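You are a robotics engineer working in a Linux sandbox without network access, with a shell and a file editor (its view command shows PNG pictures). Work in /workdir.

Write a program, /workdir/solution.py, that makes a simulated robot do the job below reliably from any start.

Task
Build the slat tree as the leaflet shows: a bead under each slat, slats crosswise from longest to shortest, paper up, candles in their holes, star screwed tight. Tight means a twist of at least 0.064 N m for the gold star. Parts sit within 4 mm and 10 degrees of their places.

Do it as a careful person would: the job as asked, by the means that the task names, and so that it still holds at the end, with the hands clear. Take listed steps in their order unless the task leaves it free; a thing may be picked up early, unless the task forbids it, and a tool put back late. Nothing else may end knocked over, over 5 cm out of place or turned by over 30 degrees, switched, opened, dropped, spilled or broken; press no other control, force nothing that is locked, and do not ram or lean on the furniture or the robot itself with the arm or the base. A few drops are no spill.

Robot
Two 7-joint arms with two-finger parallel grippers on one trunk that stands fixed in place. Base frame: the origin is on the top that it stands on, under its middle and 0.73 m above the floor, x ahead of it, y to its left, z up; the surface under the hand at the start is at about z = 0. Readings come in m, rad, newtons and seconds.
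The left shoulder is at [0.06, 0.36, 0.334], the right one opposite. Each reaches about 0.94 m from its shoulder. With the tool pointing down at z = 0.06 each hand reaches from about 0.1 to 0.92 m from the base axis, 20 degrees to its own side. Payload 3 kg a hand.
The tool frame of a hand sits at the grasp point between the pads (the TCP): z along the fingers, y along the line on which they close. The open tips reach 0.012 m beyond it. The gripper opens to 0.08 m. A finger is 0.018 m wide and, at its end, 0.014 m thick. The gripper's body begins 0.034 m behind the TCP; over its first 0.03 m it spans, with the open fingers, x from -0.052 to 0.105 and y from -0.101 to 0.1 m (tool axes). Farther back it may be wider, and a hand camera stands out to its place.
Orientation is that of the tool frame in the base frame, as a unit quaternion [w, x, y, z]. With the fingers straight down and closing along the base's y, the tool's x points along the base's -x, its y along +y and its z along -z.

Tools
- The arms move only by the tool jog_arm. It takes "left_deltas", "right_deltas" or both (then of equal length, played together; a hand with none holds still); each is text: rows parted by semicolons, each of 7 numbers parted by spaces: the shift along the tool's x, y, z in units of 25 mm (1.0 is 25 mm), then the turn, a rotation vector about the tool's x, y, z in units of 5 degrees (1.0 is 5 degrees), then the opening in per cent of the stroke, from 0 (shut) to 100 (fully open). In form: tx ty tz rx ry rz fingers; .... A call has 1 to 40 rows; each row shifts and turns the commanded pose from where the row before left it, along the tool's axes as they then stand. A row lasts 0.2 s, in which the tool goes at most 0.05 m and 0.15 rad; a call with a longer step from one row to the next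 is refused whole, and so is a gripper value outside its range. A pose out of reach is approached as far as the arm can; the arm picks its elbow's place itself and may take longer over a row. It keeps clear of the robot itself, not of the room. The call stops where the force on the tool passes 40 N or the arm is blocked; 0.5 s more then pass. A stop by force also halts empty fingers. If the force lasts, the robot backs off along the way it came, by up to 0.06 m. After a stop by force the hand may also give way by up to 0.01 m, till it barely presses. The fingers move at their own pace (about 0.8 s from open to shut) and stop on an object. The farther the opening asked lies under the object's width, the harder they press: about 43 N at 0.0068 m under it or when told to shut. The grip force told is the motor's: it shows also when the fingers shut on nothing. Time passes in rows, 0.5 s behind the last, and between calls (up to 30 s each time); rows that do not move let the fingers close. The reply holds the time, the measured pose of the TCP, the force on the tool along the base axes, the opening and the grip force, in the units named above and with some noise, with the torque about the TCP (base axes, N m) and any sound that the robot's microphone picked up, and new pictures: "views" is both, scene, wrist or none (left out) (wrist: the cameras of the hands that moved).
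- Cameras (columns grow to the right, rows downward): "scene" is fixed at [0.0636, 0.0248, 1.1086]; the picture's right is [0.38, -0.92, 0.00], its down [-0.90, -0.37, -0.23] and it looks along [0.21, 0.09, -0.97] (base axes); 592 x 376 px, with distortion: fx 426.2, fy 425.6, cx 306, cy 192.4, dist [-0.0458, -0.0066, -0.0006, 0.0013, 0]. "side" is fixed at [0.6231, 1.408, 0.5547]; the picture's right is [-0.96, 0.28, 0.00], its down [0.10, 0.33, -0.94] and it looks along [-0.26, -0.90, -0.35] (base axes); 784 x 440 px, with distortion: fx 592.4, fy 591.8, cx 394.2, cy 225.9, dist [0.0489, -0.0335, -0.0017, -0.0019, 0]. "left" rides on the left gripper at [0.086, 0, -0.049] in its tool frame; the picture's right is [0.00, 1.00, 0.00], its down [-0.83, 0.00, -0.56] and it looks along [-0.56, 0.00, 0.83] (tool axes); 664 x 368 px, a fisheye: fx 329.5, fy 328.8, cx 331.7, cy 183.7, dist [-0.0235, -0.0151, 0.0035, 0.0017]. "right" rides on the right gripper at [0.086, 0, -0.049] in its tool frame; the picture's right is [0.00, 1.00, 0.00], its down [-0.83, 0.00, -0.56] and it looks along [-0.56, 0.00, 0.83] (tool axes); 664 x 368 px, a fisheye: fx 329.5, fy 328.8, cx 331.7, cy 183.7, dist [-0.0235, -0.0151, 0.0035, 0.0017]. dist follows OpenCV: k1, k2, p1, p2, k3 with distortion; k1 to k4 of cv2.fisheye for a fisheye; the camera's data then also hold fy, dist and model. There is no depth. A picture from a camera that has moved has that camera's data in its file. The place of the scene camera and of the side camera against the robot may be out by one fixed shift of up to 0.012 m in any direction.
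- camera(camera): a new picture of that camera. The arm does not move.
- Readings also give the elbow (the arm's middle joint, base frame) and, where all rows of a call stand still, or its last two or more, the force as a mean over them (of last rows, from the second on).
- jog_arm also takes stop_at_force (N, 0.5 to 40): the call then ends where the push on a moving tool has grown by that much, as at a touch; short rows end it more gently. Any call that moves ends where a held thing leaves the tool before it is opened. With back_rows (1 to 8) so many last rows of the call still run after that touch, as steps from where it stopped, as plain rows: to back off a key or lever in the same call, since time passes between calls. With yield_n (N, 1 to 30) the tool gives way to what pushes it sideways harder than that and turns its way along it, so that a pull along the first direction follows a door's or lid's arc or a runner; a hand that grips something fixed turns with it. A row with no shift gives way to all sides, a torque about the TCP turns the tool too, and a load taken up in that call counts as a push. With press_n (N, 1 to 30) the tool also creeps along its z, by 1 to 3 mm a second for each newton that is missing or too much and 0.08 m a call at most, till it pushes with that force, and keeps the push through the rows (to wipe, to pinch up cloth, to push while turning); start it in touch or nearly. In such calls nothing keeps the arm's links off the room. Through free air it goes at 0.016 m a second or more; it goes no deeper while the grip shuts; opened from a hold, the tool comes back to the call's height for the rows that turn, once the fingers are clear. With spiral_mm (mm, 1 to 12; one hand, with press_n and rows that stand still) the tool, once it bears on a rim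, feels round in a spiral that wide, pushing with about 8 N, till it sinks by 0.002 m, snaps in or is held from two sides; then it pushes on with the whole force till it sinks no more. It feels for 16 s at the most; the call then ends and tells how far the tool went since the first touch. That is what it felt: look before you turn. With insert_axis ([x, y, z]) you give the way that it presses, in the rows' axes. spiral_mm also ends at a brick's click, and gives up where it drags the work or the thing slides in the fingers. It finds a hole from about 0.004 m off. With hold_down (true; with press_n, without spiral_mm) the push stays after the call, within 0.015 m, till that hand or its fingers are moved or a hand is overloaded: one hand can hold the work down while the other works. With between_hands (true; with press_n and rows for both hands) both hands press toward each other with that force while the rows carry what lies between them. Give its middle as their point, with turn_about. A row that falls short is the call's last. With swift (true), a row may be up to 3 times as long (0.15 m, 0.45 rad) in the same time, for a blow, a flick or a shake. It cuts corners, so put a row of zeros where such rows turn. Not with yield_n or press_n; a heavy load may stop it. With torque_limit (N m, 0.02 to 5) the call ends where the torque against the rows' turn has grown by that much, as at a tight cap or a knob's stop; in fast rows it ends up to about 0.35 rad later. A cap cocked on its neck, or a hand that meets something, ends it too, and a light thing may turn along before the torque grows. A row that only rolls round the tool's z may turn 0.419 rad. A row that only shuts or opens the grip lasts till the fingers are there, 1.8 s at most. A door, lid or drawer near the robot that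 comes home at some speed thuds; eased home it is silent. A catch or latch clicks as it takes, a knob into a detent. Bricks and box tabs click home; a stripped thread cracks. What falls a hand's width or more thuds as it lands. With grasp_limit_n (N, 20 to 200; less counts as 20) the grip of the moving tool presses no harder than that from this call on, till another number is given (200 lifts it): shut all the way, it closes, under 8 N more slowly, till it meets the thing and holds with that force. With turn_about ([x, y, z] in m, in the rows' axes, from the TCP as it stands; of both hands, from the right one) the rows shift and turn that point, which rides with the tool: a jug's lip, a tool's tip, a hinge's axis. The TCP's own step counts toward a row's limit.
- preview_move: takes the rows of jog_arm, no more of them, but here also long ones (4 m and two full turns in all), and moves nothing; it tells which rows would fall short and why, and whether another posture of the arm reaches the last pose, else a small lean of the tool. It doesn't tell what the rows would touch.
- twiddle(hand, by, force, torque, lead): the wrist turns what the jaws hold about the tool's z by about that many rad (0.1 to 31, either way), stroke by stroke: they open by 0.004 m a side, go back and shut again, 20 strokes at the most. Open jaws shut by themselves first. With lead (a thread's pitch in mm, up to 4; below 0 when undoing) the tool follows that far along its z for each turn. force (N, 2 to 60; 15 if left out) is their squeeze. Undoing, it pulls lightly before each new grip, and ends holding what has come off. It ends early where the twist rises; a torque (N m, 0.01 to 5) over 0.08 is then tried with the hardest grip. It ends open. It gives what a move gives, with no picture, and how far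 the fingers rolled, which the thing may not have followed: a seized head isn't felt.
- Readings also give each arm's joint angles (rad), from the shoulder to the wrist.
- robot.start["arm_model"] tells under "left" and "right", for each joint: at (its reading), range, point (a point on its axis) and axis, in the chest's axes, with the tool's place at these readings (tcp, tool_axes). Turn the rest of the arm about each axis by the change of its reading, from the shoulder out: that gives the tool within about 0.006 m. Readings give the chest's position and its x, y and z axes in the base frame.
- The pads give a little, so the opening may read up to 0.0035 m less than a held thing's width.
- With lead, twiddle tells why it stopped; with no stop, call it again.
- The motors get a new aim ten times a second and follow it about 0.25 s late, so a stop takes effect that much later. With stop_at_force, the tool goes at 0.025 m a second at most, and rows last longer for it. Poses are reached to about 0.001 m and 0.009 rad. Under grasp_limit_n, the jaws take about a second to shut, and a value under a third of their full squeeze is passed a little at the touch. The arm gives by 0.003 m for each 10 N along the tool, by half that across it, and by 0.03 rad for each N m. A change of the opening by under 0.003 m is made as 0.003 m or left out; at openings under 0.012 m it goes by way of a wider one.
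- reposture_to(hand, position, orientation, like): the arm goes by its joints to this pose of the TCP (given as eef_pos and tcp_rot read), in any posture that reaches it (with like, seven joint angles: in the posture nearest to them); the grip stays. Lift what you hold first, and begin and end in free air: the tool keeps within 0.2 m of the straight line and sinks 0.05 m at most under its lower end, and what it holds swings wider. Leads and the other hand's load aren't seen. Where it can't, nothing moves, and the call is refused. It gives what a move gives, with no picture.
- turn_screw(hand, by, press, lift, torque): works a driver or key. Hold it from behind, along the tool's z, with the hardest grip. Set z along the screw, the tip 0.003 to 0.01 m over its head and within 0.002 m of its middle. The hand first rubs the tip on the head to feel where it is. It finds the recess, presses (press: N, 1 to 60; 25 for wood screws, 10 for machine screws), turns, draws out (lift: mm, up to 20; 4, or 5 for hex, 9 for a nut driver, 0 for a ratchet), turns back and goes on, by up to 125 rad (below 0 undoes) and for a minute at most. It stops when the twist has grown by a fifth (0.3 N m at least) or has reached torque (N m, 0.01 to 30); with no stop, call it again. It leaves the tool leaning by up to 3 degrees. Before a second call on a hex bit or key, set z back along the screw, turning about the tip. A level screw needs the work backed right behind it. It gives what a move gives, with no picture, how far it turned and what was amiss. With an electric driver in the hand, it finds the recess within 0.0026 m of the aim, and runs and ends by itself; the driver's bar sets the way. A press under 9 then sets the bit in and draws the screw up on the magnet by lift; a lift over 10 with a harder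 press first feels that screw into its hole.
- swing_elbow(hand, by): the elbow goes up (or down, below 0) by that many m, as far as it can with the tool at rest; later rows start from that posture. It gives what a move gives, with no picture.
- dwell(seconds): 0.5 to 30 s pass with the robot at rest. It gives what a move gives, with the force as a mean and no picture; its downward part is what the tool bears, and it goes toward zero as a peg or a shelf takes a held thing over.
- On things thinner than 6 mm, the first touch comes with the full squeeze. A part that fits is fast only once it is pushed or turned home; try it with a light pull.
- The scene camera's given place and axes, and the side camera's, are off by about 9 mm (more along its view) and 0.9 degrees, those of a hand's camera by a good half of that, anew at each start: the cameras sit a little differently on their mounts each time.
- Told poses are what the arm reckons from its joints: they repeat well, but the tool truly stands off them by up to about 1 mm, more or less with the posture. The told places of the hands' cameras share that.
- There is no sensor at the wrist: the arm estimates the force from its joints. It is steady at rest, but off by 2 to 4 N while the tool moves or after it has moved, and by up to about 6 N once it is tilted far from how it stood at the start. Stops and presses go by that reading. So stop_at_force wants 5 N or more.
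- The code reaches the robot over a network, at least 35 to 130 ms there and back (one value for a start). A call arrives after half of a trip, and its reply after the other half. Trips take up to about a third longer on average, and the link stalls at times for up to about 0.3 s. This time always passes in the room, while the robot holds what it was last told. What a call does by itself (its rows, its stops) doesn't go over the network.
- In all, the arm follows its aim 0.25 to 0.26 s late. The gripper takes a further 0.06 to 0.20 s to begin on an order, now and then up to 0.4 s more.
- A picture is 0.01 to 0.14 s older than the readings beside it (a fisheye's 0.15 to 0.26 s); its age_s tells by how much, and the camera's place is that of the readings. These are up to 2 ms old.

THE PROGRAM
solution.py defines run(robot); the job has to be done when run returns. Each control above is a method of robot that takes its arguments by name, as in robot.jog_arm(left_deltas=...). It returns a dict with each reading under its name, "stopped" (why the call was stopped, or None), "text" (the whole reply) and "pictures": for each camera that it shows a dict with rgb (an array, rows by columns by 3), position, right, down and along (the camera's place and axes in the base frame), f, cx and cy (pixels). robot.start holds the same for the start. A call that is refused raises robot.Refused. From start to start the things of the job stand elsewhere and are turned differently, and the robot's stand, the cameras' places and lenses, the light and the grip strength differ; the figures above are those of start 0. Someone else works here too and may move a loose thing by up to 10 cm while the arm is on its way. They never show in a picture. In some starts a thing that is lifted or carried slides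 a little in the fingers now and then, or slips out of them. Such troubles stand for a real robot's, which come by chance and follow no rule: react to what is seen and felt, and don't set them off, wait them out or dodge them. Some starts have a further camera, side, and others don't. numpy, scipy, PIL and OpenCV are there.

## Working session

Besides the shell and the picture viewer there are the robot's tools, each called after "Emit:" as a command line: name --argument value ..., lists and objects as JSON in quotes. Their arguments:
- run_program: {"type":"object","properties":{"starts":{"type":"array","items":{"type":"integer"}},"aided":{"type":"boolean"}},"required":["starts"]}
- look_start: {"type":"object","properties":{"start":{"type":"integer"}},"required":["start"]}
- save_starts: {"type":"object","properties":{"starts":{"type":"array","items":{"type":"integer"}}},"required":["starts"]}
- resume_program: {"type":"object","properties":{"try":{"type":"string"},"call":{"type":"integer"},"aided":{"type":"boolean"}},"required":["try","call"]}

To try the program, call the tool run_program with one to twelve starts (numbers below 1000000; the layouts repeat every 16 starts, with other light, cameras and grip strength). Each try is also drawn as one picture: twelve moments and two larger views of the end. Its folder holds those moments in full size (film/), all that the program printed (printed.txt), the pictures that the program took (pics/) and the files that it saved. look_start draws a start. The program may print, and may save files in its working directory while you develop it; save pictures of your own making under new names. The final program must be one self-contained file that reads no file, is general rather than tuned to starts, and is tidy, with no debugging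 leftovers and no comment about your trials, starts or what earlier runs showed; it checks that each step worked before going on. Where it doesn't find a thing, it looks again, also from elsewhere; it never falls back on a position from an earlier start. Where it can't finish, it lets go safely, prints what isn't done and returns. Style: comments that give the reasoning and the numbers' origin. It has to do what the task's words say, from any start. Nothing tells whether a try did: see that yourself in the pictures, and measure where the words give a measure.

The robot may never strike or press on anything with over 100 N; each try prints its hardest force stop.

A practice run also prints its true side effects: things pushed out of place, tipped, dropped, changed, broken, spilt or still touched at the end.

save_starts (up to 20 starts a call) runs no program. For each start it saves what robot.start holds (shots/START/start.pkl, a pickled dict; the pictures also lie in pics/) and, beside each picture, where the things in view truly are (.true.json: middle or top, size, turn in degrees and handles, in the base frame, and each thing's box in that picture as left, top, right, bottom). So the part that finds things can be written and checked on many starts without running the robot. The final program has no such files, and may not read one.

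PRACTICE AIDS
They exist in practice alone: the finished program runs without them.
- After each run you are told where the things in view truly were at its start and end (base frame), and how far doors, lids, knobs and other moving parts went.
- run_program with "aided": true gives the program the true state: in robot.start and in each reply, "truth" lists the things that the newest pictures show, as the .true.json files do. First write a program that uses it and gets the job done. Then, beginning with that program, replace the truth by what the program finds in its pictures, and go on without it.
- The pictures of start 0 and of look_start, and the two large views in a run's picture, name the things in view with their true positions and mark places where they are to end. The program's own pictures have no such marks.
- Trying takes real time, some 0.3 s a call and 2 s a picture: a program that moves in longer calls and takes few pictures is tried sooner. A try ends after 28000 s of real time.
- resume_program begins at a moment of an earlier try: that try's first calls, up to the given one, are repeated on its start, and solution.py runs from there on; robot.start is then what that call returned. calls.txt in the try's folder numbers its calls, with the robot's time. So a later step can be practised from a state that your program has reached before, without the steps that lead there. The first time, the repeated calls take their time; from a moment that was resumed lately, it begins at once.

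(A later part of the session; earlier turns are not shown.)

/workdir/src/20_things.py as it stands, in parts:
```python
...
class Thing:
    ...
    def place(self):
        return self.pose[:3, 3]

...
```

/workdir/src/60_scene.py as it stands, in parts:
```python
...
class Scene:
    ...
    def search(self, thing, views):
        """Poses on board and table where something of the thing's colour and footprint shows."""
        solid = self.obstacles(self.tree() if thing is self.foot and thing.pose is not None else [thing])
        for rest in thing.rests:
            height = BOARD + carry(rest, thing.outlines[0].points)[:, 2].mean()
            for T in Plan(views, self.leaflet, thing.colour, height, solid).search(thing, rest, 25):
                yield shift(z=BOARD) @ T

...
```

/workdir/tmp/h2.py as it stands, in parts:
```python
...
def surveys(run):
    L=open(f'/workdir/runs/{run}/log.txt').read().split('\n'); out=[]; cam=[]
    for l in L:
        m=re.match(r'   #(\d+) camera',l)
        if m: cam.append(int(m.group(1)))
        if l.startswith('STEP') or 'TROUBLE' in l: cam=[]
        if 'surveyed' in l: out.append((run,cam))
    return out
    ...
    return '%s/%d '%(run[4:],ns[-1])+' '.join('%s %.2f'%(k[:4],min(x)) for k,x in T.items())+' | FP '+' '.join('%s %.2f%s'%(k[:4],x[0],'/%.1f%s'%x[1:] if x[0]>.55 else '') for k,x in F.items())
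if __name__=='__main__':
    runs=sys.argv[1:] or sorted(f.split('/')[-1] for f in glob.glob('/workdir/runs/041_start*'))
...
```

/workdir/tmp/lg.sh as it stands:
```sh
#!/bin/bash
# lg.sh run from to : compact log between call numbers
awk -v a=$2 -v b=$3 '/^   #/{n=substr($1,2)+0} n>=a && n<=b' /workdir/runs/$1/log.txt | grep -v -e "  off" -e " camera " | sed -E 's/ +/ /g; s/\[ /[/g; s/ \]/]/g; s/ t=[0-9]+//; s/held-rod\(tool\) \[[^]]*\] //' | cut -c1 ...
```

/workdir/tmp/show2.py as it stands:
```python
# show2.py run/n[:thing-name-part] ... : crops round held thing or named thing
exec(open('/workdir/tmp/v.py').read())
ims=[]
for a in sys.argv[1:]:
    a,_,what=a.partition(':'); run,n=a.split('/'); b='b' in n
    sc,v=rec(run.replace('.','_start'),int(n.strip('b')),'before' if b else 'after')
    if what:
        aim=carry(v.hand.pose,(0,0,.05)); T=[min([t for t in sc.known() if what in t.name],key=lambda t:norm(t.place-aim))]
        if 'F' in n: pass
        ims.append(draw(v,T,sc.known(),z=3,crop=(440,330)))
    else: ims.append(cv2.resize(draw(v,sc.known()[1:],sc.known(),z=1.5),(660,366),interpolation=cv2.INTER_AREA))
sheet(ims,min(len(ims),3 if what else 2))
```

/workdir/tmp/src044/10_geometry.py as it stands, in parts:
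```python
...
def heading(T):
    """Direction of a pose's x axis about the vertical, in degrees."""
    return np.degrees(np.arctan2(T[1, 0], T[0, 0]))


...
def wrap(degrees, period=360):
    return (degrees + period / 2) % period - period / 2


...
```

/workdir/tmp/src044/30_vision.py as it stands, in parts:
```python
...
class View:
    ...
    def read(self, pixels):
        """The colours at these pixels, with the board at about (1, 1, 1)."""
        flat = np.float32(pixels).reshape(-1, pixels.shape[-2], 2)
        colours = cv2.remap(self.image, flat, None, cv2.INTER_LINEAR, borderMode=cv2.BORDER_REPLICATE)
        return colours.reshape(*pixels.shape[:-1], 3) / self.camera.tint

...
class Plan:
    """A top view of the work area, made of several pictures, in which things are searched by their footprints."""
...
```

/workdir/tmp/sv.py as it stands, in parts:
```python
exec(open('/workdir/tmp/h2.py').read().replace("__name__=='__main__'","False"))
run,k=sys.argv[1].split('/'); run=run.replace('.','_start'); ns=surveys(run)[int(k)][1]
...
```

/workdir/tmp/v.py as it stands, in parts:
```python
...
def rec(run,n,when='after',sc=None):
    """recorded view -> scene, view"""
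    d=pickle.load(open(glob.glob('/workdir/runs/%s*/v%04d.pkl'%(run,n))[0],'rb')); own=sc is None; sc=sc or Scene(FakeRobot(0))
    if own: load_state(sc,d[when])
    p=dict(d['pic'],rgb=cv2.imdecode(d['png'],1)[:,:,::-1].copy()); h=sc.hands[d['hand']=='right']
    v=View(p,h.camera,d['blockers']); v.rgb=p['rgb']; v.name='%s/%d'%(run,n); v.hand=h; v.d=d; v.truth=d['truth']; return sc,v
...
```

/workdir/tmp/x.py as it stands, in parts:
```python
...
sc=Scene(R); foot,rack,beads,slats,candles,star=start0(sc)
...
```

```bash
cd /workdir && for s in 103 104 105 111 108; do echo "== $s"; for n in $(awk '/^   #/{n=substr($1,2)} /TROUBLE/ && !/no free way/ && !/fell short/{print n}' runs/044_start$s/log.txt); do tmp/lg.sh 044_start$s $((n-7)) $n 170 | grep -v "^ tree" | tail -9; echo --; done; done
```

```text
== 103
 #248 repo r [278.6 -83. 82.5] F [0.1 0.8 0.4] Tz -0.04 gap 42.9 
 fit 110 mm slat True 0.95/1.00 [285.4 -87.2 15.3] h145.5 ERR [0.4 -0.2 0.3] tilt 0/0 yaw 0.5
 #251 jog_ r [277.4 -82.4 82.6] F [0.2 0.2 0.4] Tz -0.19 gap 42.9 
 #252 jog_ r [277.7 -81.2 21.9] F [-0.4 -0.1 1.3] Tz -0.09 gap 42.9 stop_=10 
 #253 jog_ r [277.6 -81.6 21.8] F [-1.1 0. 1.3] Tz -0.09 gap 29.4 
 #254 jog_ r [277.7 -82.1 82.2] F [-0.8 -0.1 -0.4] Tz -0.24 gap 29.4 
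 #255 repo r [332.8 90.2 190.2] F [-1.9 0.7 1.7] Tz -0.09 gap 0.0 STOP stopped (right hand): the held thing left the tool; the commanded pose is now the measured one 
 TROUBLE the 110 mm slat slipped out of the fingers
--
 fit 110 mm slat True 0.87/0.73 [404.4 279.5 242.4] h89.7 ERR [0.4 0.5 0.4] tilt 1/1 yaw -0.3
 #351 repo l [242. 183.1 307.] F [0.8 2. -0.3] Tz -0.17 gap 0.0 
 #354 jog_ r [358.3 287.8 249.3] F [-0.3 0. 0.5] Tz -0.40 gap 29.4 
 #355 jog_ r [358.2 288.2 243.1] F [0. 1.1 1.7] Tz -0.13 gap 29.4 stop_=6 
 #356 jog_ r [358.3 288.2 249.5] F [0. 0.5 -0.5] Tz -0.07 gap 29.4 
 TROUBLE the 110 mm slat doesn't go onto the rod
 == lay_aside
 way 110 mm slat 1.0s right cost 11.5 grasp 0.0 lean 0 yaw 90
--
== 104
 #88 jog_ r [297.9 149.7 82.8] F [-1.7 0.3 1.4] Tz 0.14 gap 42.8 
 #89 jog_ r [297.8 149.1 21.6] F [-0.5 -0.5 -0.1] Tz 0.01 gap 42.8 stop_=10 
 #90 jog_ r [297.8 149.1 21.6] F [-0.4 -0.2 -0.1] Tz 0.22 gap 29.1 
 #91 jog_ r [298.2 150. 82.4] F [1.7 -0.6 -2.7] Tz 0.15 gap 29.0 
 == lay_aside
 way bead 2.7s right cost 11.2 grasp 0.0 lean 0 yaw 15
 #92 repo r [211.5 -80.5 93.4] F [0. 0.9 -0.2] Tz 0.18 gap 29.0 
 #93 repo r [259.8 8.3 73.3] F [-0.3 -0.9 -0.2] Tz 0.16 gap 0.0 STOP stopped (right hand): the held thing left the tool; the commanded pose is now the measured one 
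 TROUBLE the bead slipped out of the fingers
--
 #277 repo r [223. -104.6 82.5] F [1.1 0. 0.3] Tz 0.20 gap 43.0 
 fit bead True 0.98/1.00 [224.4 -103.4 13.5] h12.7 ERR [2.4 -1.4 -3.5] tilt 4/0
 #280 jog_ r [224.4 -102.8 82.6] F [1.5 -1. 0.3] Tz 0.18 gap 43.0 
 #281 jog_ r [225.9 -102.2 22.3] F [1.9 2.2 1.9] Tz 0.07 gap 43.3 stop_=10 
 #282 jog_ r [226.5 -98.7 22.8] F [5.4 12.1 0.] Tz 0.16 gap 32.9 
 #283 jog_ r [226.5 -98.7 22.7] F [1.8 -0.2 -0.5] Tz 0.10 gap 42.6 
 #284 jog_ r [223.6 -106.4 80.5] F [-0.5 0.6 -1.1] Tz 0.24 gap 42.6 
 TROUBLE the fingers missed the bead
--
 #394 repo l [461. 88.5 419.3] F [-1.1 0.8 -0.9] Tz -0.11 gap 24.3 
 #395 repo l [354.7 116.4 105.7] F [-0.4 1.3 -2.6] Tz -0.08 gap 24.3 
 fit candle True 0.88/0.76 [357.7 114.5 9.7] h73.1 ERR [2.2 -3.1 0.1] tilt 5/0
 #398 jog_ l [356.3 115.6 105.] F [-1.9 1.9 -2.8] Tz -0.05 gap 24.3 
 #399 jog_ l [356.2 116. 45.] F [-1.1 0.6 -0.2] Tz 0.06 gap 24.3 stop_=10 
 #400 jog_ l [356.2 116. 45.] F [-1. 0.6 -0.2] Tz 0.05 gap 9.9 
 #401 jog_ l [357.3 116.8 105.9] F [-2.8 -1.1 -0.6] Tz -0.49 gap 9.9 
 TROUBLE the candle's hole is out of the left hand's reach
--
== 105
 #132 repo l [239.9 585.9 84.] F [0.3 -1.1 0.5] Tz 0.11 gap 42.6 
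 fit 200 mm slat True 0.94/0.83 [238.9 576.3 16.1] h83.4 ERR [-0.1 -0.7 1.1] tilt 0/0 yaw -0.6
 #135 jog_ l [240.3 587.9 85.] F [0. -1.6 0.2] Tz 0.10 gap 42.6 
 #136 jog_ l [240.1 588. 24.7] F [-0.3 -1.7 1.3] Tz 0.27 gap 42.6 stop_=10 
 #137 jog_ l [240. 588. 24.8] F [-0.1 -0.8 1.4] Tz 0.26 gap 29.5 
 #138 jog_ l [240. 587.8 85.2] F [-1.2 -1.5 -1.1] Tz 0.05 gap 29.5 
 #139 repo l [287.5 558.6 108.7] F [-1.6 -1.9 0.9] Tz 0.19 gap 0.0 STOP stopped (left hand): the held thing left the tool; the commanded pose is now the measured one 
 TROUBLE the 200 mm slat slipped out of the fingers
--
== 111
STEP 7 0 call 196 real 1439 cpu 101
 way bead 0.3s left cost 16.2 grasp 1.1 lean 8 yaw 174
 way 140 mm slat 0.6s right cost 4.3 grasp 1.0 lean 15 yaw 90
 #197 repo r [309. 376. 84.4] F [-1.2 1.3 -2.] Tz 0.41 gap 43.0 
 fit 140 mm slat True 0.98/0.76 [309.7 369.2 15.8] h89.9 ERR [0.7 -0.8 0.8] tilt 0/0 yaw -0.1
 #200 jog_ r [309.4 376.1 84.4] F [-1.1 1.4 -2.2] Tz 0.39 gap 43.0 
 #201 jog_ r [307.8 376.5 34.7] F [-1.9 1. 0.] Tz 0.14 gap 42.8 stop_=10 STOP stopped in row 5 (right hand): the force on the tool changed by as much as was asked; the co
 #202 jog_ r [308.4 375.1 83.6] F [-1.1 1.5 -2.4] Tz 0.22 gap 43.0 
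 TROUBLE the fingers missed the 140 mm slat
--
== 108
 #240 repo r [490.1 -156.1 82.1] F [-0.7 0. 0.] Tz 0.11 gap 43.2 
 fit 110 mm slat True 0.98/1.00 [497. -151.6 15.1] h26.1 ERR [-1. 1.4 0.1] tilt 0/0 yaw 0.1
 #243 jog_ r [490.2 -156.2 82.2] F [-0.4 0.3 -0.2] Tz 0.07 gap 43.2 
 #244 jog_ r [490.7 -155.3 21.6] F [1. -0.1 0.8] Tz 0.25 gap 43.2 stop_=10 
 #245 jog_ r [490.7 -155.3 21.6] F [1. 0. 0.9] Tz 0.23 gap 29.2 
 #246 jog_ r [489.8 -156.4 81.1] F [-0.5 0.6 -0.5] Tz -0.07 gap 29.2 
 #247 repo r [473.1 -126.9 164.4] F [-2.3 0.2 0.5] Tz -0.03 gap 0.0 STOP stopped (right hand): the held thing left the tool; the commanded pose is now the measured one 
 TROUBLE the 110 mm slat slipped out of the fingers
--
```

```bash
cd /workdir && awk '/^   #330 /,/^   #357 /' runs/044_start103/log.txt | grep -v camera | cut -c1-170 | head -40; python tmp/show2.py 044.104/279 044.111/199 044.103/353 044.103/350; cat > tmp/t1.py <<'E'
exec(open('/workdir/tmp/h2.py').read().replace("__name__=='__main__'","False"))
for run in ('044_start96','044_start99','044_start103'):
    ns=surveys(run)[-1][1]; sc,v=rec(run,ns[-1],'after'); V=[rec(run,n,sc=sc)[1] for n in ns]; F=sc.foot.pose
    for s in sc.slats: print(run,s.name,[(int(norm(T[:2,3]-F[:2,3])*1000),int(wrap(heading(T)-heading(s.pose),180))) for T in Plan(V,sc.leaflet,'green',s.place[2]+.006,[]).search(s,np.eye(4),6)])
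E
python tmp/t1.py
```

```text
   #330 repo l t=657 [246.  487.4 560.8] F [-0.6  3.2 -1.7] Tz -0.25 gap 0.0  
   #331 repo l t=660 [ 57.1 223.9 385.7] F [ 0.2  1.1 -0.5] Tz -0.13 gap 0.0  
   #332 repo l t=661 [202.7 209.2 347.5] F [-1.1  2.1 -1.8] Tz -0.11 gap 0.0  
   #333 repo l t=662 [242.2 182.  307.1] F [ 0.3  2.4 -2. ] Tz -0.09 gap 0.0  
     tree 2 0.89/0.46 [359.6 279.7   8.9] h-0.4 tilt 0.02 held-rod(tool) [  0.4 -45.    0.1] grip [ 7.8  0.2 11. ]
   #336 jog_ r t=666 [358.1 288.8 249.4] F [ 0.6  0.1 -0.2] Tz -0.20 gap 29.4  
       off [0.  0.9 0.3] 0.5 roll 30
   #337 jog_ r t=671 [358.8 288.8 241.1] F [-0.2  0.   0.7] Tz -0.15 gap 29.4 stop_=6  
       off [ 0.7  0.9 42. ] 0.4 roll 51
   #338 jog_ r t=672 [357.5 287.1 249. ] F [ 0.  -0.4 -0.4] Tz -0.21 gap 29.4  
       off [-0.6 -0.8 -0.1] 0.5 roll 52
   #339 jog_ r t=673 [401.8 286.8 252.5] F [-1.  -0.9  0.5] Tz -0.13 gap 29.4  
       off [-0.5  0.4 -0.3] 0.0 roll 47
     fit 110 mm slat True 0.82/0.74 0.47/0.98 0.82/0.73 0.17/0.98 0.82/0.73 0.82/0.74 0.82/0.74 0.28/0.81..15 [403.1 278.5 242.1] h89.2 ERR [0.1 0.5 0.1] tilt 0/1 yaw 0.2
     tree 1 0.85/0.16 [359.5 279.8   9.2] h-0.6 tilt 0.02 held-rod(tool) [  0.6 -43.5   3.7] grip [ 7.7  0.3 10.8]
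   #342 repo l t=676 [241.1 183.1 307.1] F [ 1.6  2.5 -1.3] Tz -0.06 gap 0.0  
     tree 2 0.88/0.47 [359.5 279.9   9.1] h-0.6 tilt 0.02 held-rod(tool) [  0.8 -43.6   3.7] grip [ 7.8  0.3 10.8]
   #345 jog_ r t=679 [359.1 288.2 249.1] F [ 0.1 -0.4  0. ] Tz -0.01 gap 29.4  
       off [ 1.   0.1 -0.1] 0.3 roll 52
   #346 jog_ r t=683 [358.6 288.7 243.5] F [-0.6  0.5  1.1] Tz -0.16 gap 29.4 stop_=6  
       off [ 0.5  0.6 44.3] 0.3 roll 52
   #347 jog_ r t=684 [358.  287.4 248.4] F [-0.2  0.  -0.4] Tz -0.02 gap 29.4  
       off [-0.1 -0.7 -0.8] 0.3 roll 52
   #348 jog_ r t=685 [403.2 287.4 252.4] F [-1.  -0.8  0.8] Tz -0.03 gap 29.4  
       off [0.4 0.4 0.3] 0.4 roll 46
     fit 110 mm slat True 0.87/0.73 [404.4 279.5 242.4] h89.7 ERR [0.4 0.5 0.4] tilt 1/1 yaw -0.3
     tree 1 0.87/0.17 [359.6 279.9   9.4] h-0.7 tilt 0.01 held-rod(tool) [  0.1 -44.7   4. ] grip [ 7.5  0.2 10.7]
   #351 repo l t=687 [242.  183.1 307. ] F [ 0.8  2.  -0.3] Tz -0.17 gap 0.0  
     tree 2 0.88/0.47 [359.6 280.    9.2] h-0.7 tilt 0.04 held-rod(tool) [  0.4 -44.8   4. ] grip [ 7.6  0.2 10.6]
   #354 jog_ r t=690 [358.3 287.8 249.3] F [-0.3  0.   0.5] Tz -0.40 gap 29.4  
       off [ 0.2 -0.3  0.2] 0.4 roll 52
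   #355 jog_ r t=694 [358.2 288.2 243.1] F [0.  1.1 1.7] Tz -0.13 gap 29.4 stop_=6  
       off [ 0.1  0.1 44. ] 0.3 roll 53
   #356 jog_ r t=695 [358.3 288.2 249.5] F [ 0.   0.5 -0.5] Tz -0.07 gap 29.4  
       off [0.2 0.1 0.4] 0.3 roll 52
  TROUBLE the 110 mm slat doesn't go onto the rod
  == lay_aside
     way 110 mm slat 1.0s right cost 11.5 grasp 0.0 lean 0 yaw 90
   #357 repo l t=727 [ 79.6 270.3 471.8] F [ 0.7  2.7 -0.8] Tz -0.17 gap 0.0  
044_start96 230 mm slat [(2, 0), (18, 85), (21, 85), (38, 85), (21, 0), (42, 85)]
044_start96 200 mm slat [(2, 1), (18, -3), (24, 1), (636, 1), (47, -43), (38, -3)]
044_start96 170 mm slat [(5, -89), (37, -49), (35, 50), (17, 85), (25, 0), (22, 0)]
044_start96 140 mm slat [(30, 35), (26, -34), (4, 0), (34, 35), (38, -34), (19, -79)]
044_start96 110 mm slat [(4, 0), (35, -54), (41, 60), (40, -59), (34, 55), (36, -89)]
044_start96 80 mm slat [(566, -14), (46, 0), (24, -89), (24, 80), (40, -64), (35, 65)]
044_start99 230 mm slat [(1, 0), (18, -89), (21, 0), (23, 0), (22, -89), (41, -89)]
044_start99 200 mm slat [(1, 0), (21, 0), (23, 0), (63, 0), (44, 0), (19, -89)]
044_start99 170 mm slat [(6, -84), (39, 50), (35, -49), (13, -84), (40, 50), (40, -49)]
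044_start99 140 mm slat [(36, -34), (1, 0), (29, 35), (31, -34), (42, -34), (29, 10)]
044_start99 110 mm slat [(1, 0), (34, 55), (37, -59), (32, 55), (34, 70), (30, 55)]
044_start99 80 mm slat [(593, 0), (35, -69), (39, -34), (27, 80), (596, 0), (555, 0)]
044_start103 230 mm slat [(0, -4), (20, 85), (20, -4), (19, -4), (20, 85), (40, 85)]
044_start103 200 mm slat [(2, -5), (22, -5), (19, -5), (62, 0), (41, 44), (39, 29)]
044_start103 170 mm slat [(8, 85), (36, -54), (33, 50), (39, 45), (37, -49), (20, -4)]
044_start103 140 mm slat [(35, 31), (34, -38), (3, -3), (37, 26), (28, 31), (40, -38)]
044_start103 110 mm slat [(3, -4), (35, -59), (39, 50), (32, -54), (33, -69), (34, 45)]
044_start103 80 mm slat [(315, 42), (33, -72), (30, 72), (41, 77), (30, 67), (33, 77)]
```

View /workdir/tmp/a.png

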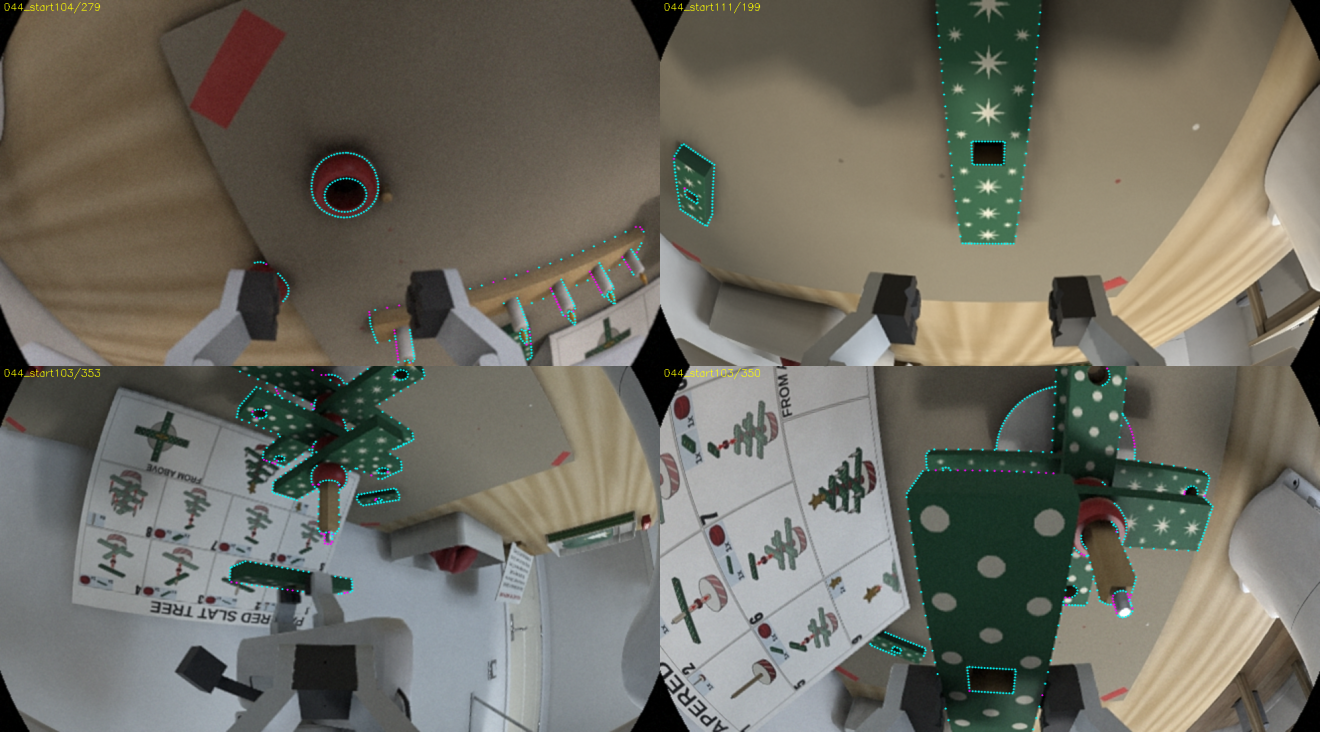

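```bash
cd /workdir && wc -l src/*.py && cat src/80_job.py
```

```text
    22 src/00_head.py
   132 src/10_geometry.py
   226 src/20_things.py
   272 src/30_vision.py
   114 src/40_arm.py
   365 src/50_motion.py
   387 src/60_scene.py
   283 src/70_fetch.py
   403 src/80_job.py
  2204 total


# ---------------------------------------------------------------------------------------------
# The job
# ---------------------------------------------------------------------------------------------

STROKE = (-70, 110)  # the wrist's roll at both ends of a half turn; its range of 164 leaves a quarter turn before it
LIFT = 0.013  # gets the tree 5 mm off the board: some 5 mm only undo a push, and the arm gives 3 mm under its 9 N


class Job(Fetcher):
    def __init__(self, scene):
        super().__init__(scene)
        self.tight = False
        self.pressed = set()  # the holes whose candle was seen to be all the way in
        self.home = None  # how the foot was turned at first

    def open_holes(self):
        return [hole for hole in self.scene.holes() if hole not in self.pressed or hole not in self.scene.lit]

    def askew(self):
        """Degrees by which the tree has been turned anticlockwise since the start. Half a turn doesn't show."""
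        return wrap(self.scene.tree_heading() - self.home, 180)

    def undone(self):
        scene, parts, empty = self.scene, 12 - len(self.scene.stack), len(self.open_holes())
        return [text for text, left in ((f"{parts} beads and slats aren't on the rod", parts),
                                        (f"{empty} candles aren't in their holes", empty),
                                        ("the star isn't screwed tight", not (self.tight and scene.star_is_on())))
                if left]

    def step(self):
        """The next thing in the leaflet's order."""
        scene = self.scene
        if self.home is None:
            self.home = heading(scene.foot.pose)
        if len(scene.stack) < 12:
            self.make_room()
            self.thread()
        elif self.open_holes():
            self.add_candle()
        elif abs(self.askew()) > 20 and not scene.star_is_on():
            self.swivel(self.askew())
        else:
            self.add_star()

    def watch(self, hand, target):
        """A picture from the other hand, across this hand's line of sight, along which one camera judges poorly."""
        watcher, sight = hand.other, heading(hand.pose)
        around = moved(hand.pose, grown(SWEEP, 0.005))
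        for yaw in sorted((sight + 90, sight - 90), key=lambda yaw: abs(wrap(yaw + 90 * watcher.side))):
            view = watcher.look_at(target, 0.26, yaw, -30, around)
            if view:
                return [view]
        return []

    def sight(self, hand, watched=False):
        """Measures the held thing and the tree in the same pictures, so that the arms' own errors drop out."""
        scene, thing, views = self.scene, hand.load, [hand.look()]
        if not scene.find_held(hand, views):
            self.lay_aside(hand)
            raise Trouble(f"the {thing.name} has shifted in the fingers")
        scene.fit_tree(views)
        target = thing.place if thing in scene.candles else carry(scene.foot.pose, (0, 0, Foot.stud))
        for view in self.watch(hand, target) if watched else ():
            view.camera = Camera(view.camera.correction.copy(), view.camera.tint)
            scene.fit_tree([*views, view], [([thing], pinched(hand))], [(view.camera, leeway(2, 2, 0.2, 0.2))])
            hand.grip = inv(hand.pose) @ thing.pose

    # ----- turning the tree on its loose foot -----

    def hover(self):
        """Brings the better hand over the rod, above the star's top, with the fingers wide enough to pass round it."""
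        above = self.scene.foot.place + 0.195 * UP
        ways = [(hand, hand.over(above, 0.1)) for hand in self.scene.hands if not hand.load]
        hand, over = min(ways, key=lambda way: way[1].cost if way[1] else np.inf)
        if over is None:
            raise Trouble("no hand gets over the tree")
        hand.other.park()
        hand.set_fingers(0.074)
        hand.go(over.posture)
        return hand

    def grip_top(self, hand, thing):
        """The star or the top slat, by the handle that needs the smaller turn of the wrist."""
        upright = pose(thing.place) @ turn("z", heading(thing.pose))
        grasp = min(thing.handles, key=lambda grasp: apart(upright @ grasp.tool, hand.pose)[1])
        tool = upright @ grasp.tool
        hand.move(pose(hand.pose[:3, 3], tool[:3, :3]), tool)
        if not hand.take(thing, grasp):
            raise Trouble(f"the fingers missed the {thing.name}")

    def swivel(self, by):
        """Clockwise, by the top slat on the square rod."""
        scene, hand = self.scene, self.hover()
        hand.spin(-by / 2 - hand.roll, scene.foot.place)
        scene.fit_tree([hand.look()])
        try:
            self.grip_top(hand, scene.slats[-1])
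            hand.spin(by, scene.foot.place, rate=4)
            scene.turn_tree(by)
        finally:
            hand.let_go(0.06)
        scene.place_tree([scene.foot.pose @ turn("z", play) for play in (0, 6, -6)], [hand.look()])

    def present(self, slat, socket):
        """Turns the tree if a column or the other arm makes the hole hard to get at. An easy candle costs about 5."""
        scene, candles = self.scene, self.scene.spare(self.scene.candles)
        hand = candles and scene.holder(candles[0])

        def effort(by):
            scene.turn_tree(by)
            errand = self.candle_errand(slat, socket)
            way = self.put(hand, hand.load, hand.grasp, errand) if hand else self.best_way(candles[0], errand)
            scene.turn_tree(-by)
            return (way.cost if way else 100) + (2 + abs(by) / 45 if by else 0)

        if candles and (not hand or hand.load.serves(hand.grasp.tool)) and effort(0) > 11:
            by = min((0, 30, -30, 60, -60, 90, -90), key=effort)
            if by:
                self.swivel(by)

    # ----- beads and slats -----

    def make_room(self):
        """Before a slat goes on: lays aside what the slats would bar the hands from, by the time its turn comes."""
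        scene, level = self.scene, len(self.scene.stack)
        if level % 2 == 0 or any(hand.load for hand in scene.hands):
            return
        for thing in scene.spare([*scene.beads, *scene.slats[level // 2 + 1:], scene.star]):
            if norm(thing.place - scene.foot.place) < 0.25:
                tree = scene.coming(thing)
                lifted = np.array([shift(z=z) @ thing.pose for z in np.arange(0, 0.08, 0.01)])
                covered = solid_gaps(lifted, thing.solid, tree).min() < 0
                if covered or not self.best_way(thing, solid=scene.obstacles([thing]) + tree):
                    self.lay_aside(self.pick_up(thing))

    def thread(self):
        """The rod's top meets the palm, so a part is let go some 3 cm down the rod, and slides the rest."""
        scene, level = self.scene, len(self.scene.stack)
        above = shift(z=max(BOARD + 0.18 - scene.seat(level)[2, 3], 0.003))
        hand = self.fetch(scene.next_parts(), Errand(above @ scene.seat(level), 0.05))
        part, aside = hand.load, hand.roomiest([shift(y=0.045), shift(y=-0.045)])  # a held slat would hide the rod
        for attempt in range(3):
            hand.move(hand.pose @ aside)
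            self.sight(hand, watched=attempt + self.troubles > 0)
            goal = above @ part.nearest(scene.seat(level)) @ inv(hand.grip)
            high = shift(z=0.05) @ goal
            hand.move(high)
            hand.move(goal, step=0.003, stop_at_force=6)
            if scene.on_rod(part, Foot.shoulder + 0.004):  # its underside is past the rod's end, even if it rubs
                break
            hand.move(high)
        else:
            trouble = hand.failed(hand.q, f"the {part.name} doesn't go onto the rod")
            if self.troubles:  # a fresh grip may do better
                self.lay_aside(hand)
            raise trouble
        hand.release()
        hand.move(high, high @ aside)
        part.pose = part.nearest(scene.seat(level))
        view = hand.look()
        scene.fit_tree([view])
        part.pose = part.nearest(scene.seat(level))
        if scene.confirm(part, [view], SEATED):
            scene.take_stock()
        if len(scene.stack) == level:
            part.pose = None
            raise Trouble(f"the {part.name} didn't slide down to its place")

    # ----- candles -----

    def candle_errand(self, slat, socket):
        return Errand(shift(z=-slat.give) @ slat.pose @ pose(socket), slat.give + 0.028, [slat])

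    def candle_has_slid(self, hand):
        """One camera judges the candle to 3 mm and 4 degrees. Its place in the rack told more, unless it has slid."""
        taken = hand.grip
        self.sight(hand)
        distance, degrees = apart(taken, hand.grip)
        if distance > 0.008 or degrees > 12:
            return True
        hand.grip = taken
        hand.follow()
        return False

    def upright(self, hand, foot):
        """The tool pose that stands the held candle on this point."""
        return pose(foot) @ turn("z", heading(hand.load.pose)) @ inv(hand.grip)

    def tipped(self, slat, socket, view):
        """The pose of the slat while a candle presses on its end."""
        level = slat.pose
        seeds = [level @ turn("y", np.sign(socket[0]) * tilt) for tilt in (2.5, 0, 5, 7.5)]
        seen = self.scene.choose(slat, seeds, [view], leeway(1, 0.5, (1, 2), 1, level), bar=-0.2)
        found, slat.pose = slat.pose, level
        if not seen:
            raise Trouble(f"the {slat.name} isn't to be seen under the candle")
        return found

    def feel_candle(self, hand, slat, socket):
        """Stands the candle beside its hole. Its foot is then where the line of sight meets the paper, to 0.4 mm."""
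        scene, candle = self.scene, hand.load
        mouth, across = carry(slat.pose, socket) + HOLE * UP, hand.pose[:3, 1]
        beside = self.upright(hand, mouth + 0.007 * across * np.sign(across @ (mouth - slat.place)))
        hand.move(shift(z=0.006) @ beside)
        for depth in (0.004, 0.008):
            hand.move(shift(z=-depth) @ beside, step=0.004)
            view = hand.look()
            top = self.tipped(slat, socket, view) @ shift(z=0.006)
            if angle(top[:3, 2], UP) > 1:
                eye, foot = carry(inv(top), [view.pose[:3, 3], candle.place])
                candle.pose = pose(carry(top, foot + (eye - foot) * foot[2] / (foot[2] - eye[2])), candle.pose[:3, :3])
                others = [thing for thing in scene.known() if thing is not slat]
                fit([([candle], leeway(2, 0.05, 3, 0.1, top))], [view], others, reach=8)
                hand.grip = pose(carry(inv(hand.pose), candle.place), hand.grip[:3, :3])
                slat.pose = shift(*top[:2, 3], slat.place[2]) @ turn("z", heading(top))
                break
        hand.move(shift(z=0.006) @ beside, step=0.006)

    def press_candle(self, hand, slat, socket, seated):
        """Pushes past the tool pose `seated` and comes back. Tells how high the candle stands, by the slat's tilt.

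        At 7 mm or more it has missed the hole. If it is only part way in, twisting helps it down.
        """
        for more, yaws in ((0, ()), (0.002, (5, -5) * 3), (0.003, (5, -5) * 3)):
            deep = shift(z=-slat.give - more) @ seated
            pivot = pose(carry(deep @ hand.grip, (0, 0, 0)))
            twists = [pivot @ turn("z", yaw) @ inv(pivot) @ deep for yaw in yaws]
            if hand.move(deep, deep, *twists, deep, seated, step=0.002, stop_at_force=12):
                hand.move(seated)
            high = hand.load.place[2] - carry(self.tipped(slat, socket, hand.look()), socket)[2]
            if not 0.002 < high < 0.007:
                break
        return high

    def insert_candle(self, slat, socket):
        """A hole takes the candle from 1.4 mm off. A miss may swing it in the fingers, which only a side view shows."""
        errand = self.candle_errand(slat, socket)
        hand = self.fetch(self.scene.candles, errand)
        for attempt in range(4):
            if attempt or self.candle_has_slid(hand):
                self.sight(hand, watched=True)
                hand = self.fetch(self.scene.candles, errand)
            self.feel_candle(hand, slat, socket)
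            seated = self.upright(hand, carry(slat.pose, socket))
            hand.move(shift(z=HOLE + 0.005) @ seated)
            high = self.press_candle(hand, slat, socket, seated)
            if high < 0.004:
                return hand, high
            hand.move(shift(z=0.028) @ seated, step=0.005)
        raise hand.failed(hand.q, "the candle doesn't go into its hole")

    def add_candle(self):
        scene = self.scene
        slat, socket = hole = self.open_holes()[0]
        self.pressed.discard(hole)
        if hole in scene.lit:
            hand, _ = self.seize(scene.lit[hole], self.candle_errand(slat, socket))
            seated = shift(z=carry(slat.pose, socket)[2] - hand.load.place[2]) @ hand.pose
            high = self.press_candle(hand, slat, socket, seated)
        else:
            self.present(slat, socket)
            hand, high = self.insert_candle(slat, socket)
        candle = scene.lit[hole] = hand.load
        hand.let_go(0.03)
        views = [hand.look()]
        scene.fit_tree(views)
        candle.pose = shift(z=high) @ candle.pose
        seen = scene.confirm(candle, views, leeway(0.3, 3, 1, 1))
        if candle.place[2] < carry(slat.pose, socket)[2] + 0.0028:
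            self.pressed.add(hole)
        if not seen or hole not in self.pressed:
            raise Trouble("the candle doesn't sit in its hole")

    # ----- the star -----

    def star_height(self):
        return (inv(self.scene.foot.pose) @ self.scene.star.pose)[2, 3]

    def tree_hangs(self, hand):
        """A light pull on the star: if the thread has caught, the tree comes up with it."""
        scene, parts = self.scene, self.scene.tree()
        scene.fit_tree([hand.look()])
        before, low = scene.foot.place[2], hand.pose
        hand.move(shift(z=LIFT) @ low, stop_at_force=25)
        lifted = hand.pose[2, 3] - low[2, 3]
        for part in parts:
            part.pose = shift(z=lifted / 2) @ part.pose
        fit([(parts, leeway(0.3, 5, 0.1, 0.3))], [hand.look()], scene.known(), reach=10)
        hangs = scene.foot.place[2] - before > lifted / 2
        scene.arrange()
        hand.move(shift(z=-0.002 if hangs else 0.012) @ low, step=0.004)
        return hangs

    def set_star_on(self):
        """The bore takes the stud from 1 mm off. If the pictures' aim keeps missing, it is tried all round that."""
        scene, star = self.scene, self.scene.star
        hand = self.fetch([star], Errand(scene.foot.pose @ shift(z=Foot.stud + 0.002), 0.03))
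        for attempt in range(8):
            off = carry(turn("z", 120 * attempt + 60 * (attempt > 4)), (0.001 * (attempt > 1), 0, 0))

            def aim(height):
                hub = carry(scene.foot.pose, (0, 0, Foot.stud + height)) + off
                return pose(hub) @ turn("z", heading(star.pose)) @ inv(hand.grip)

            hand.spin(STROKE[0] - hand.roll, star.place)
            hand.move(aim(0.012))
            self.sight(hand, watched=True)
            hand.other.park()
            hand.move(aim(0.008), aim(0.003), step=0.005)
            hand.move(aim(-0.005), step=0.001, stop_at_force=5)
            try:
                between_pads = carry(hand.pose, hand.grip[:3, 3] * [1, 0, 1])  # surer than the pictures
                hand.spin(STROKE[1] - hand.roll, between_pads, rate=6, press_n=5)
                if self.tree_hangs(hand):
                    return hand
            except Trouble:
                hand.let_go(0.05)  # the star may have caught, and would take the tree along
                raise
        hand.move(aim(0.03))
        raise hand.failed(hand.q, "the star's thread doesn't catch")

    def find_star(self, views):
        """The star and the tree under it, in the same pictures."""
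        scene, star = self.scene, self.scene.star
        star.pose = pose(carry(scene.foot.pose, (0, 0, self.star_height()))) @ turn("z", heading(star.pose))
        scene.fit_tree(views, [([star], leeway(0.3, 2, 0.5, 5))])
        if match([star], views, scene.known()).share < star.sure - 0.1:
            raise Trouble("the star isn't on the stud")

    def tighten(self, hand, by):
        """A short turn; tells whether the tree came along, as it does once the star is on its seat, a hard stop.

        Pressed with 10 N, the loose foot slips on the board at 0.25 to 0.5 N m: four times what "tight" asks
        for or more, and no harm to the thread. The wrist's own torque reading wanders by 0.1 N m.
        """
        scene, before = self.scene, self.askew()
        hand.spin(by, scene.star.place, rate=4, press_n=10)
        scene.place_tree([scene.foot.pose @ turn("z", -along) for along in np.arange(0, by + 1, 7.5)], [hand.look()])
        return wrap(before - self.askew(), 180) > 8

    def turn_home(self, hand):
        """One stroke in short turns; tells whether the star is tight.

        The tree is then turned back just off the board, and 15 degrees too far: so the last turn tightens, too.
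        """
        scene = self.scene
        while hand.roll < STROKE[1] - 10:
            if self.tighten(hand, 30):
                low, back = hand.pose, max(self.askew(), -50) - 15
                hand.move(shift(z=LIFT) @ low, stop_at_force=25)
                hand.spin(back, scene.star.place, rate=4)
                scene.turn_tree(back)
                hand.move(shift(z=low[2, 3] - 0.002 - hand.pose[2, 3]) @ hand.pose, step=0.004)
                scene.place_tree([scene.foot.pose], [hand.look()])
                if self.tighten(hand, 15):
                    return True
        return False

    def add_star(self):
        """Half turns, since the plate is the same after one. The pitch is 1 mm; the last 2 mm go slowly."""
        scene, star = self.scene, self.scene.star
        self.tight = False
        hand = self.hover() if scene.star_is_on() else self.set_star_on()
        try:
            for _ in range(24):
                hand.let_go(0.005, spare=0.064)  # wide enough to pass round the star's points
                views = [hand.look()]
                hand.spin(STROKE[0] - hand.roll, scene.foot.place)
                self.find_star([*views, hand.look()])
                if self.tight:
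                    return
                self.grip_top(hand, star)
                if self.star_height() > Foot.shoulder + 0.002:
                    hand.spin(STROKE[1] - hand.roll, star.place, press_n=6)
                else:
                    self.tight = self.turn_home(hand)
            raise Trouble("the star doesn't come to its seat")
        finally:
            hand.let_go(0.05)


def run(robot):
    scene = Scene(robot)
    job, unsure = Job(scene), True
    while (unsure or job.undone()) and job.troubles < 6:
        try:
            if unsure:
                scene.survey()
                unsure = False
            else:
                job.step()
                job.troubles, unsure = 0, not job.undone()  # the finished tree gets a last look from all sides
        except (Trouble, robot.Refused) as trouble:
            print(f"Looking again: {trouble}")
            job.troubles, unsure = job.troubles + 1, True
    for hand in scene.hands:
        with contextlib.suppress(Trouble, robot.Refused):
            if hand.load:
                job.lay_aside(hand)
            hand.park()
    print("Not done: " + "; ".join(job.undone()) if job.undone() else "The tree is built.")
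```

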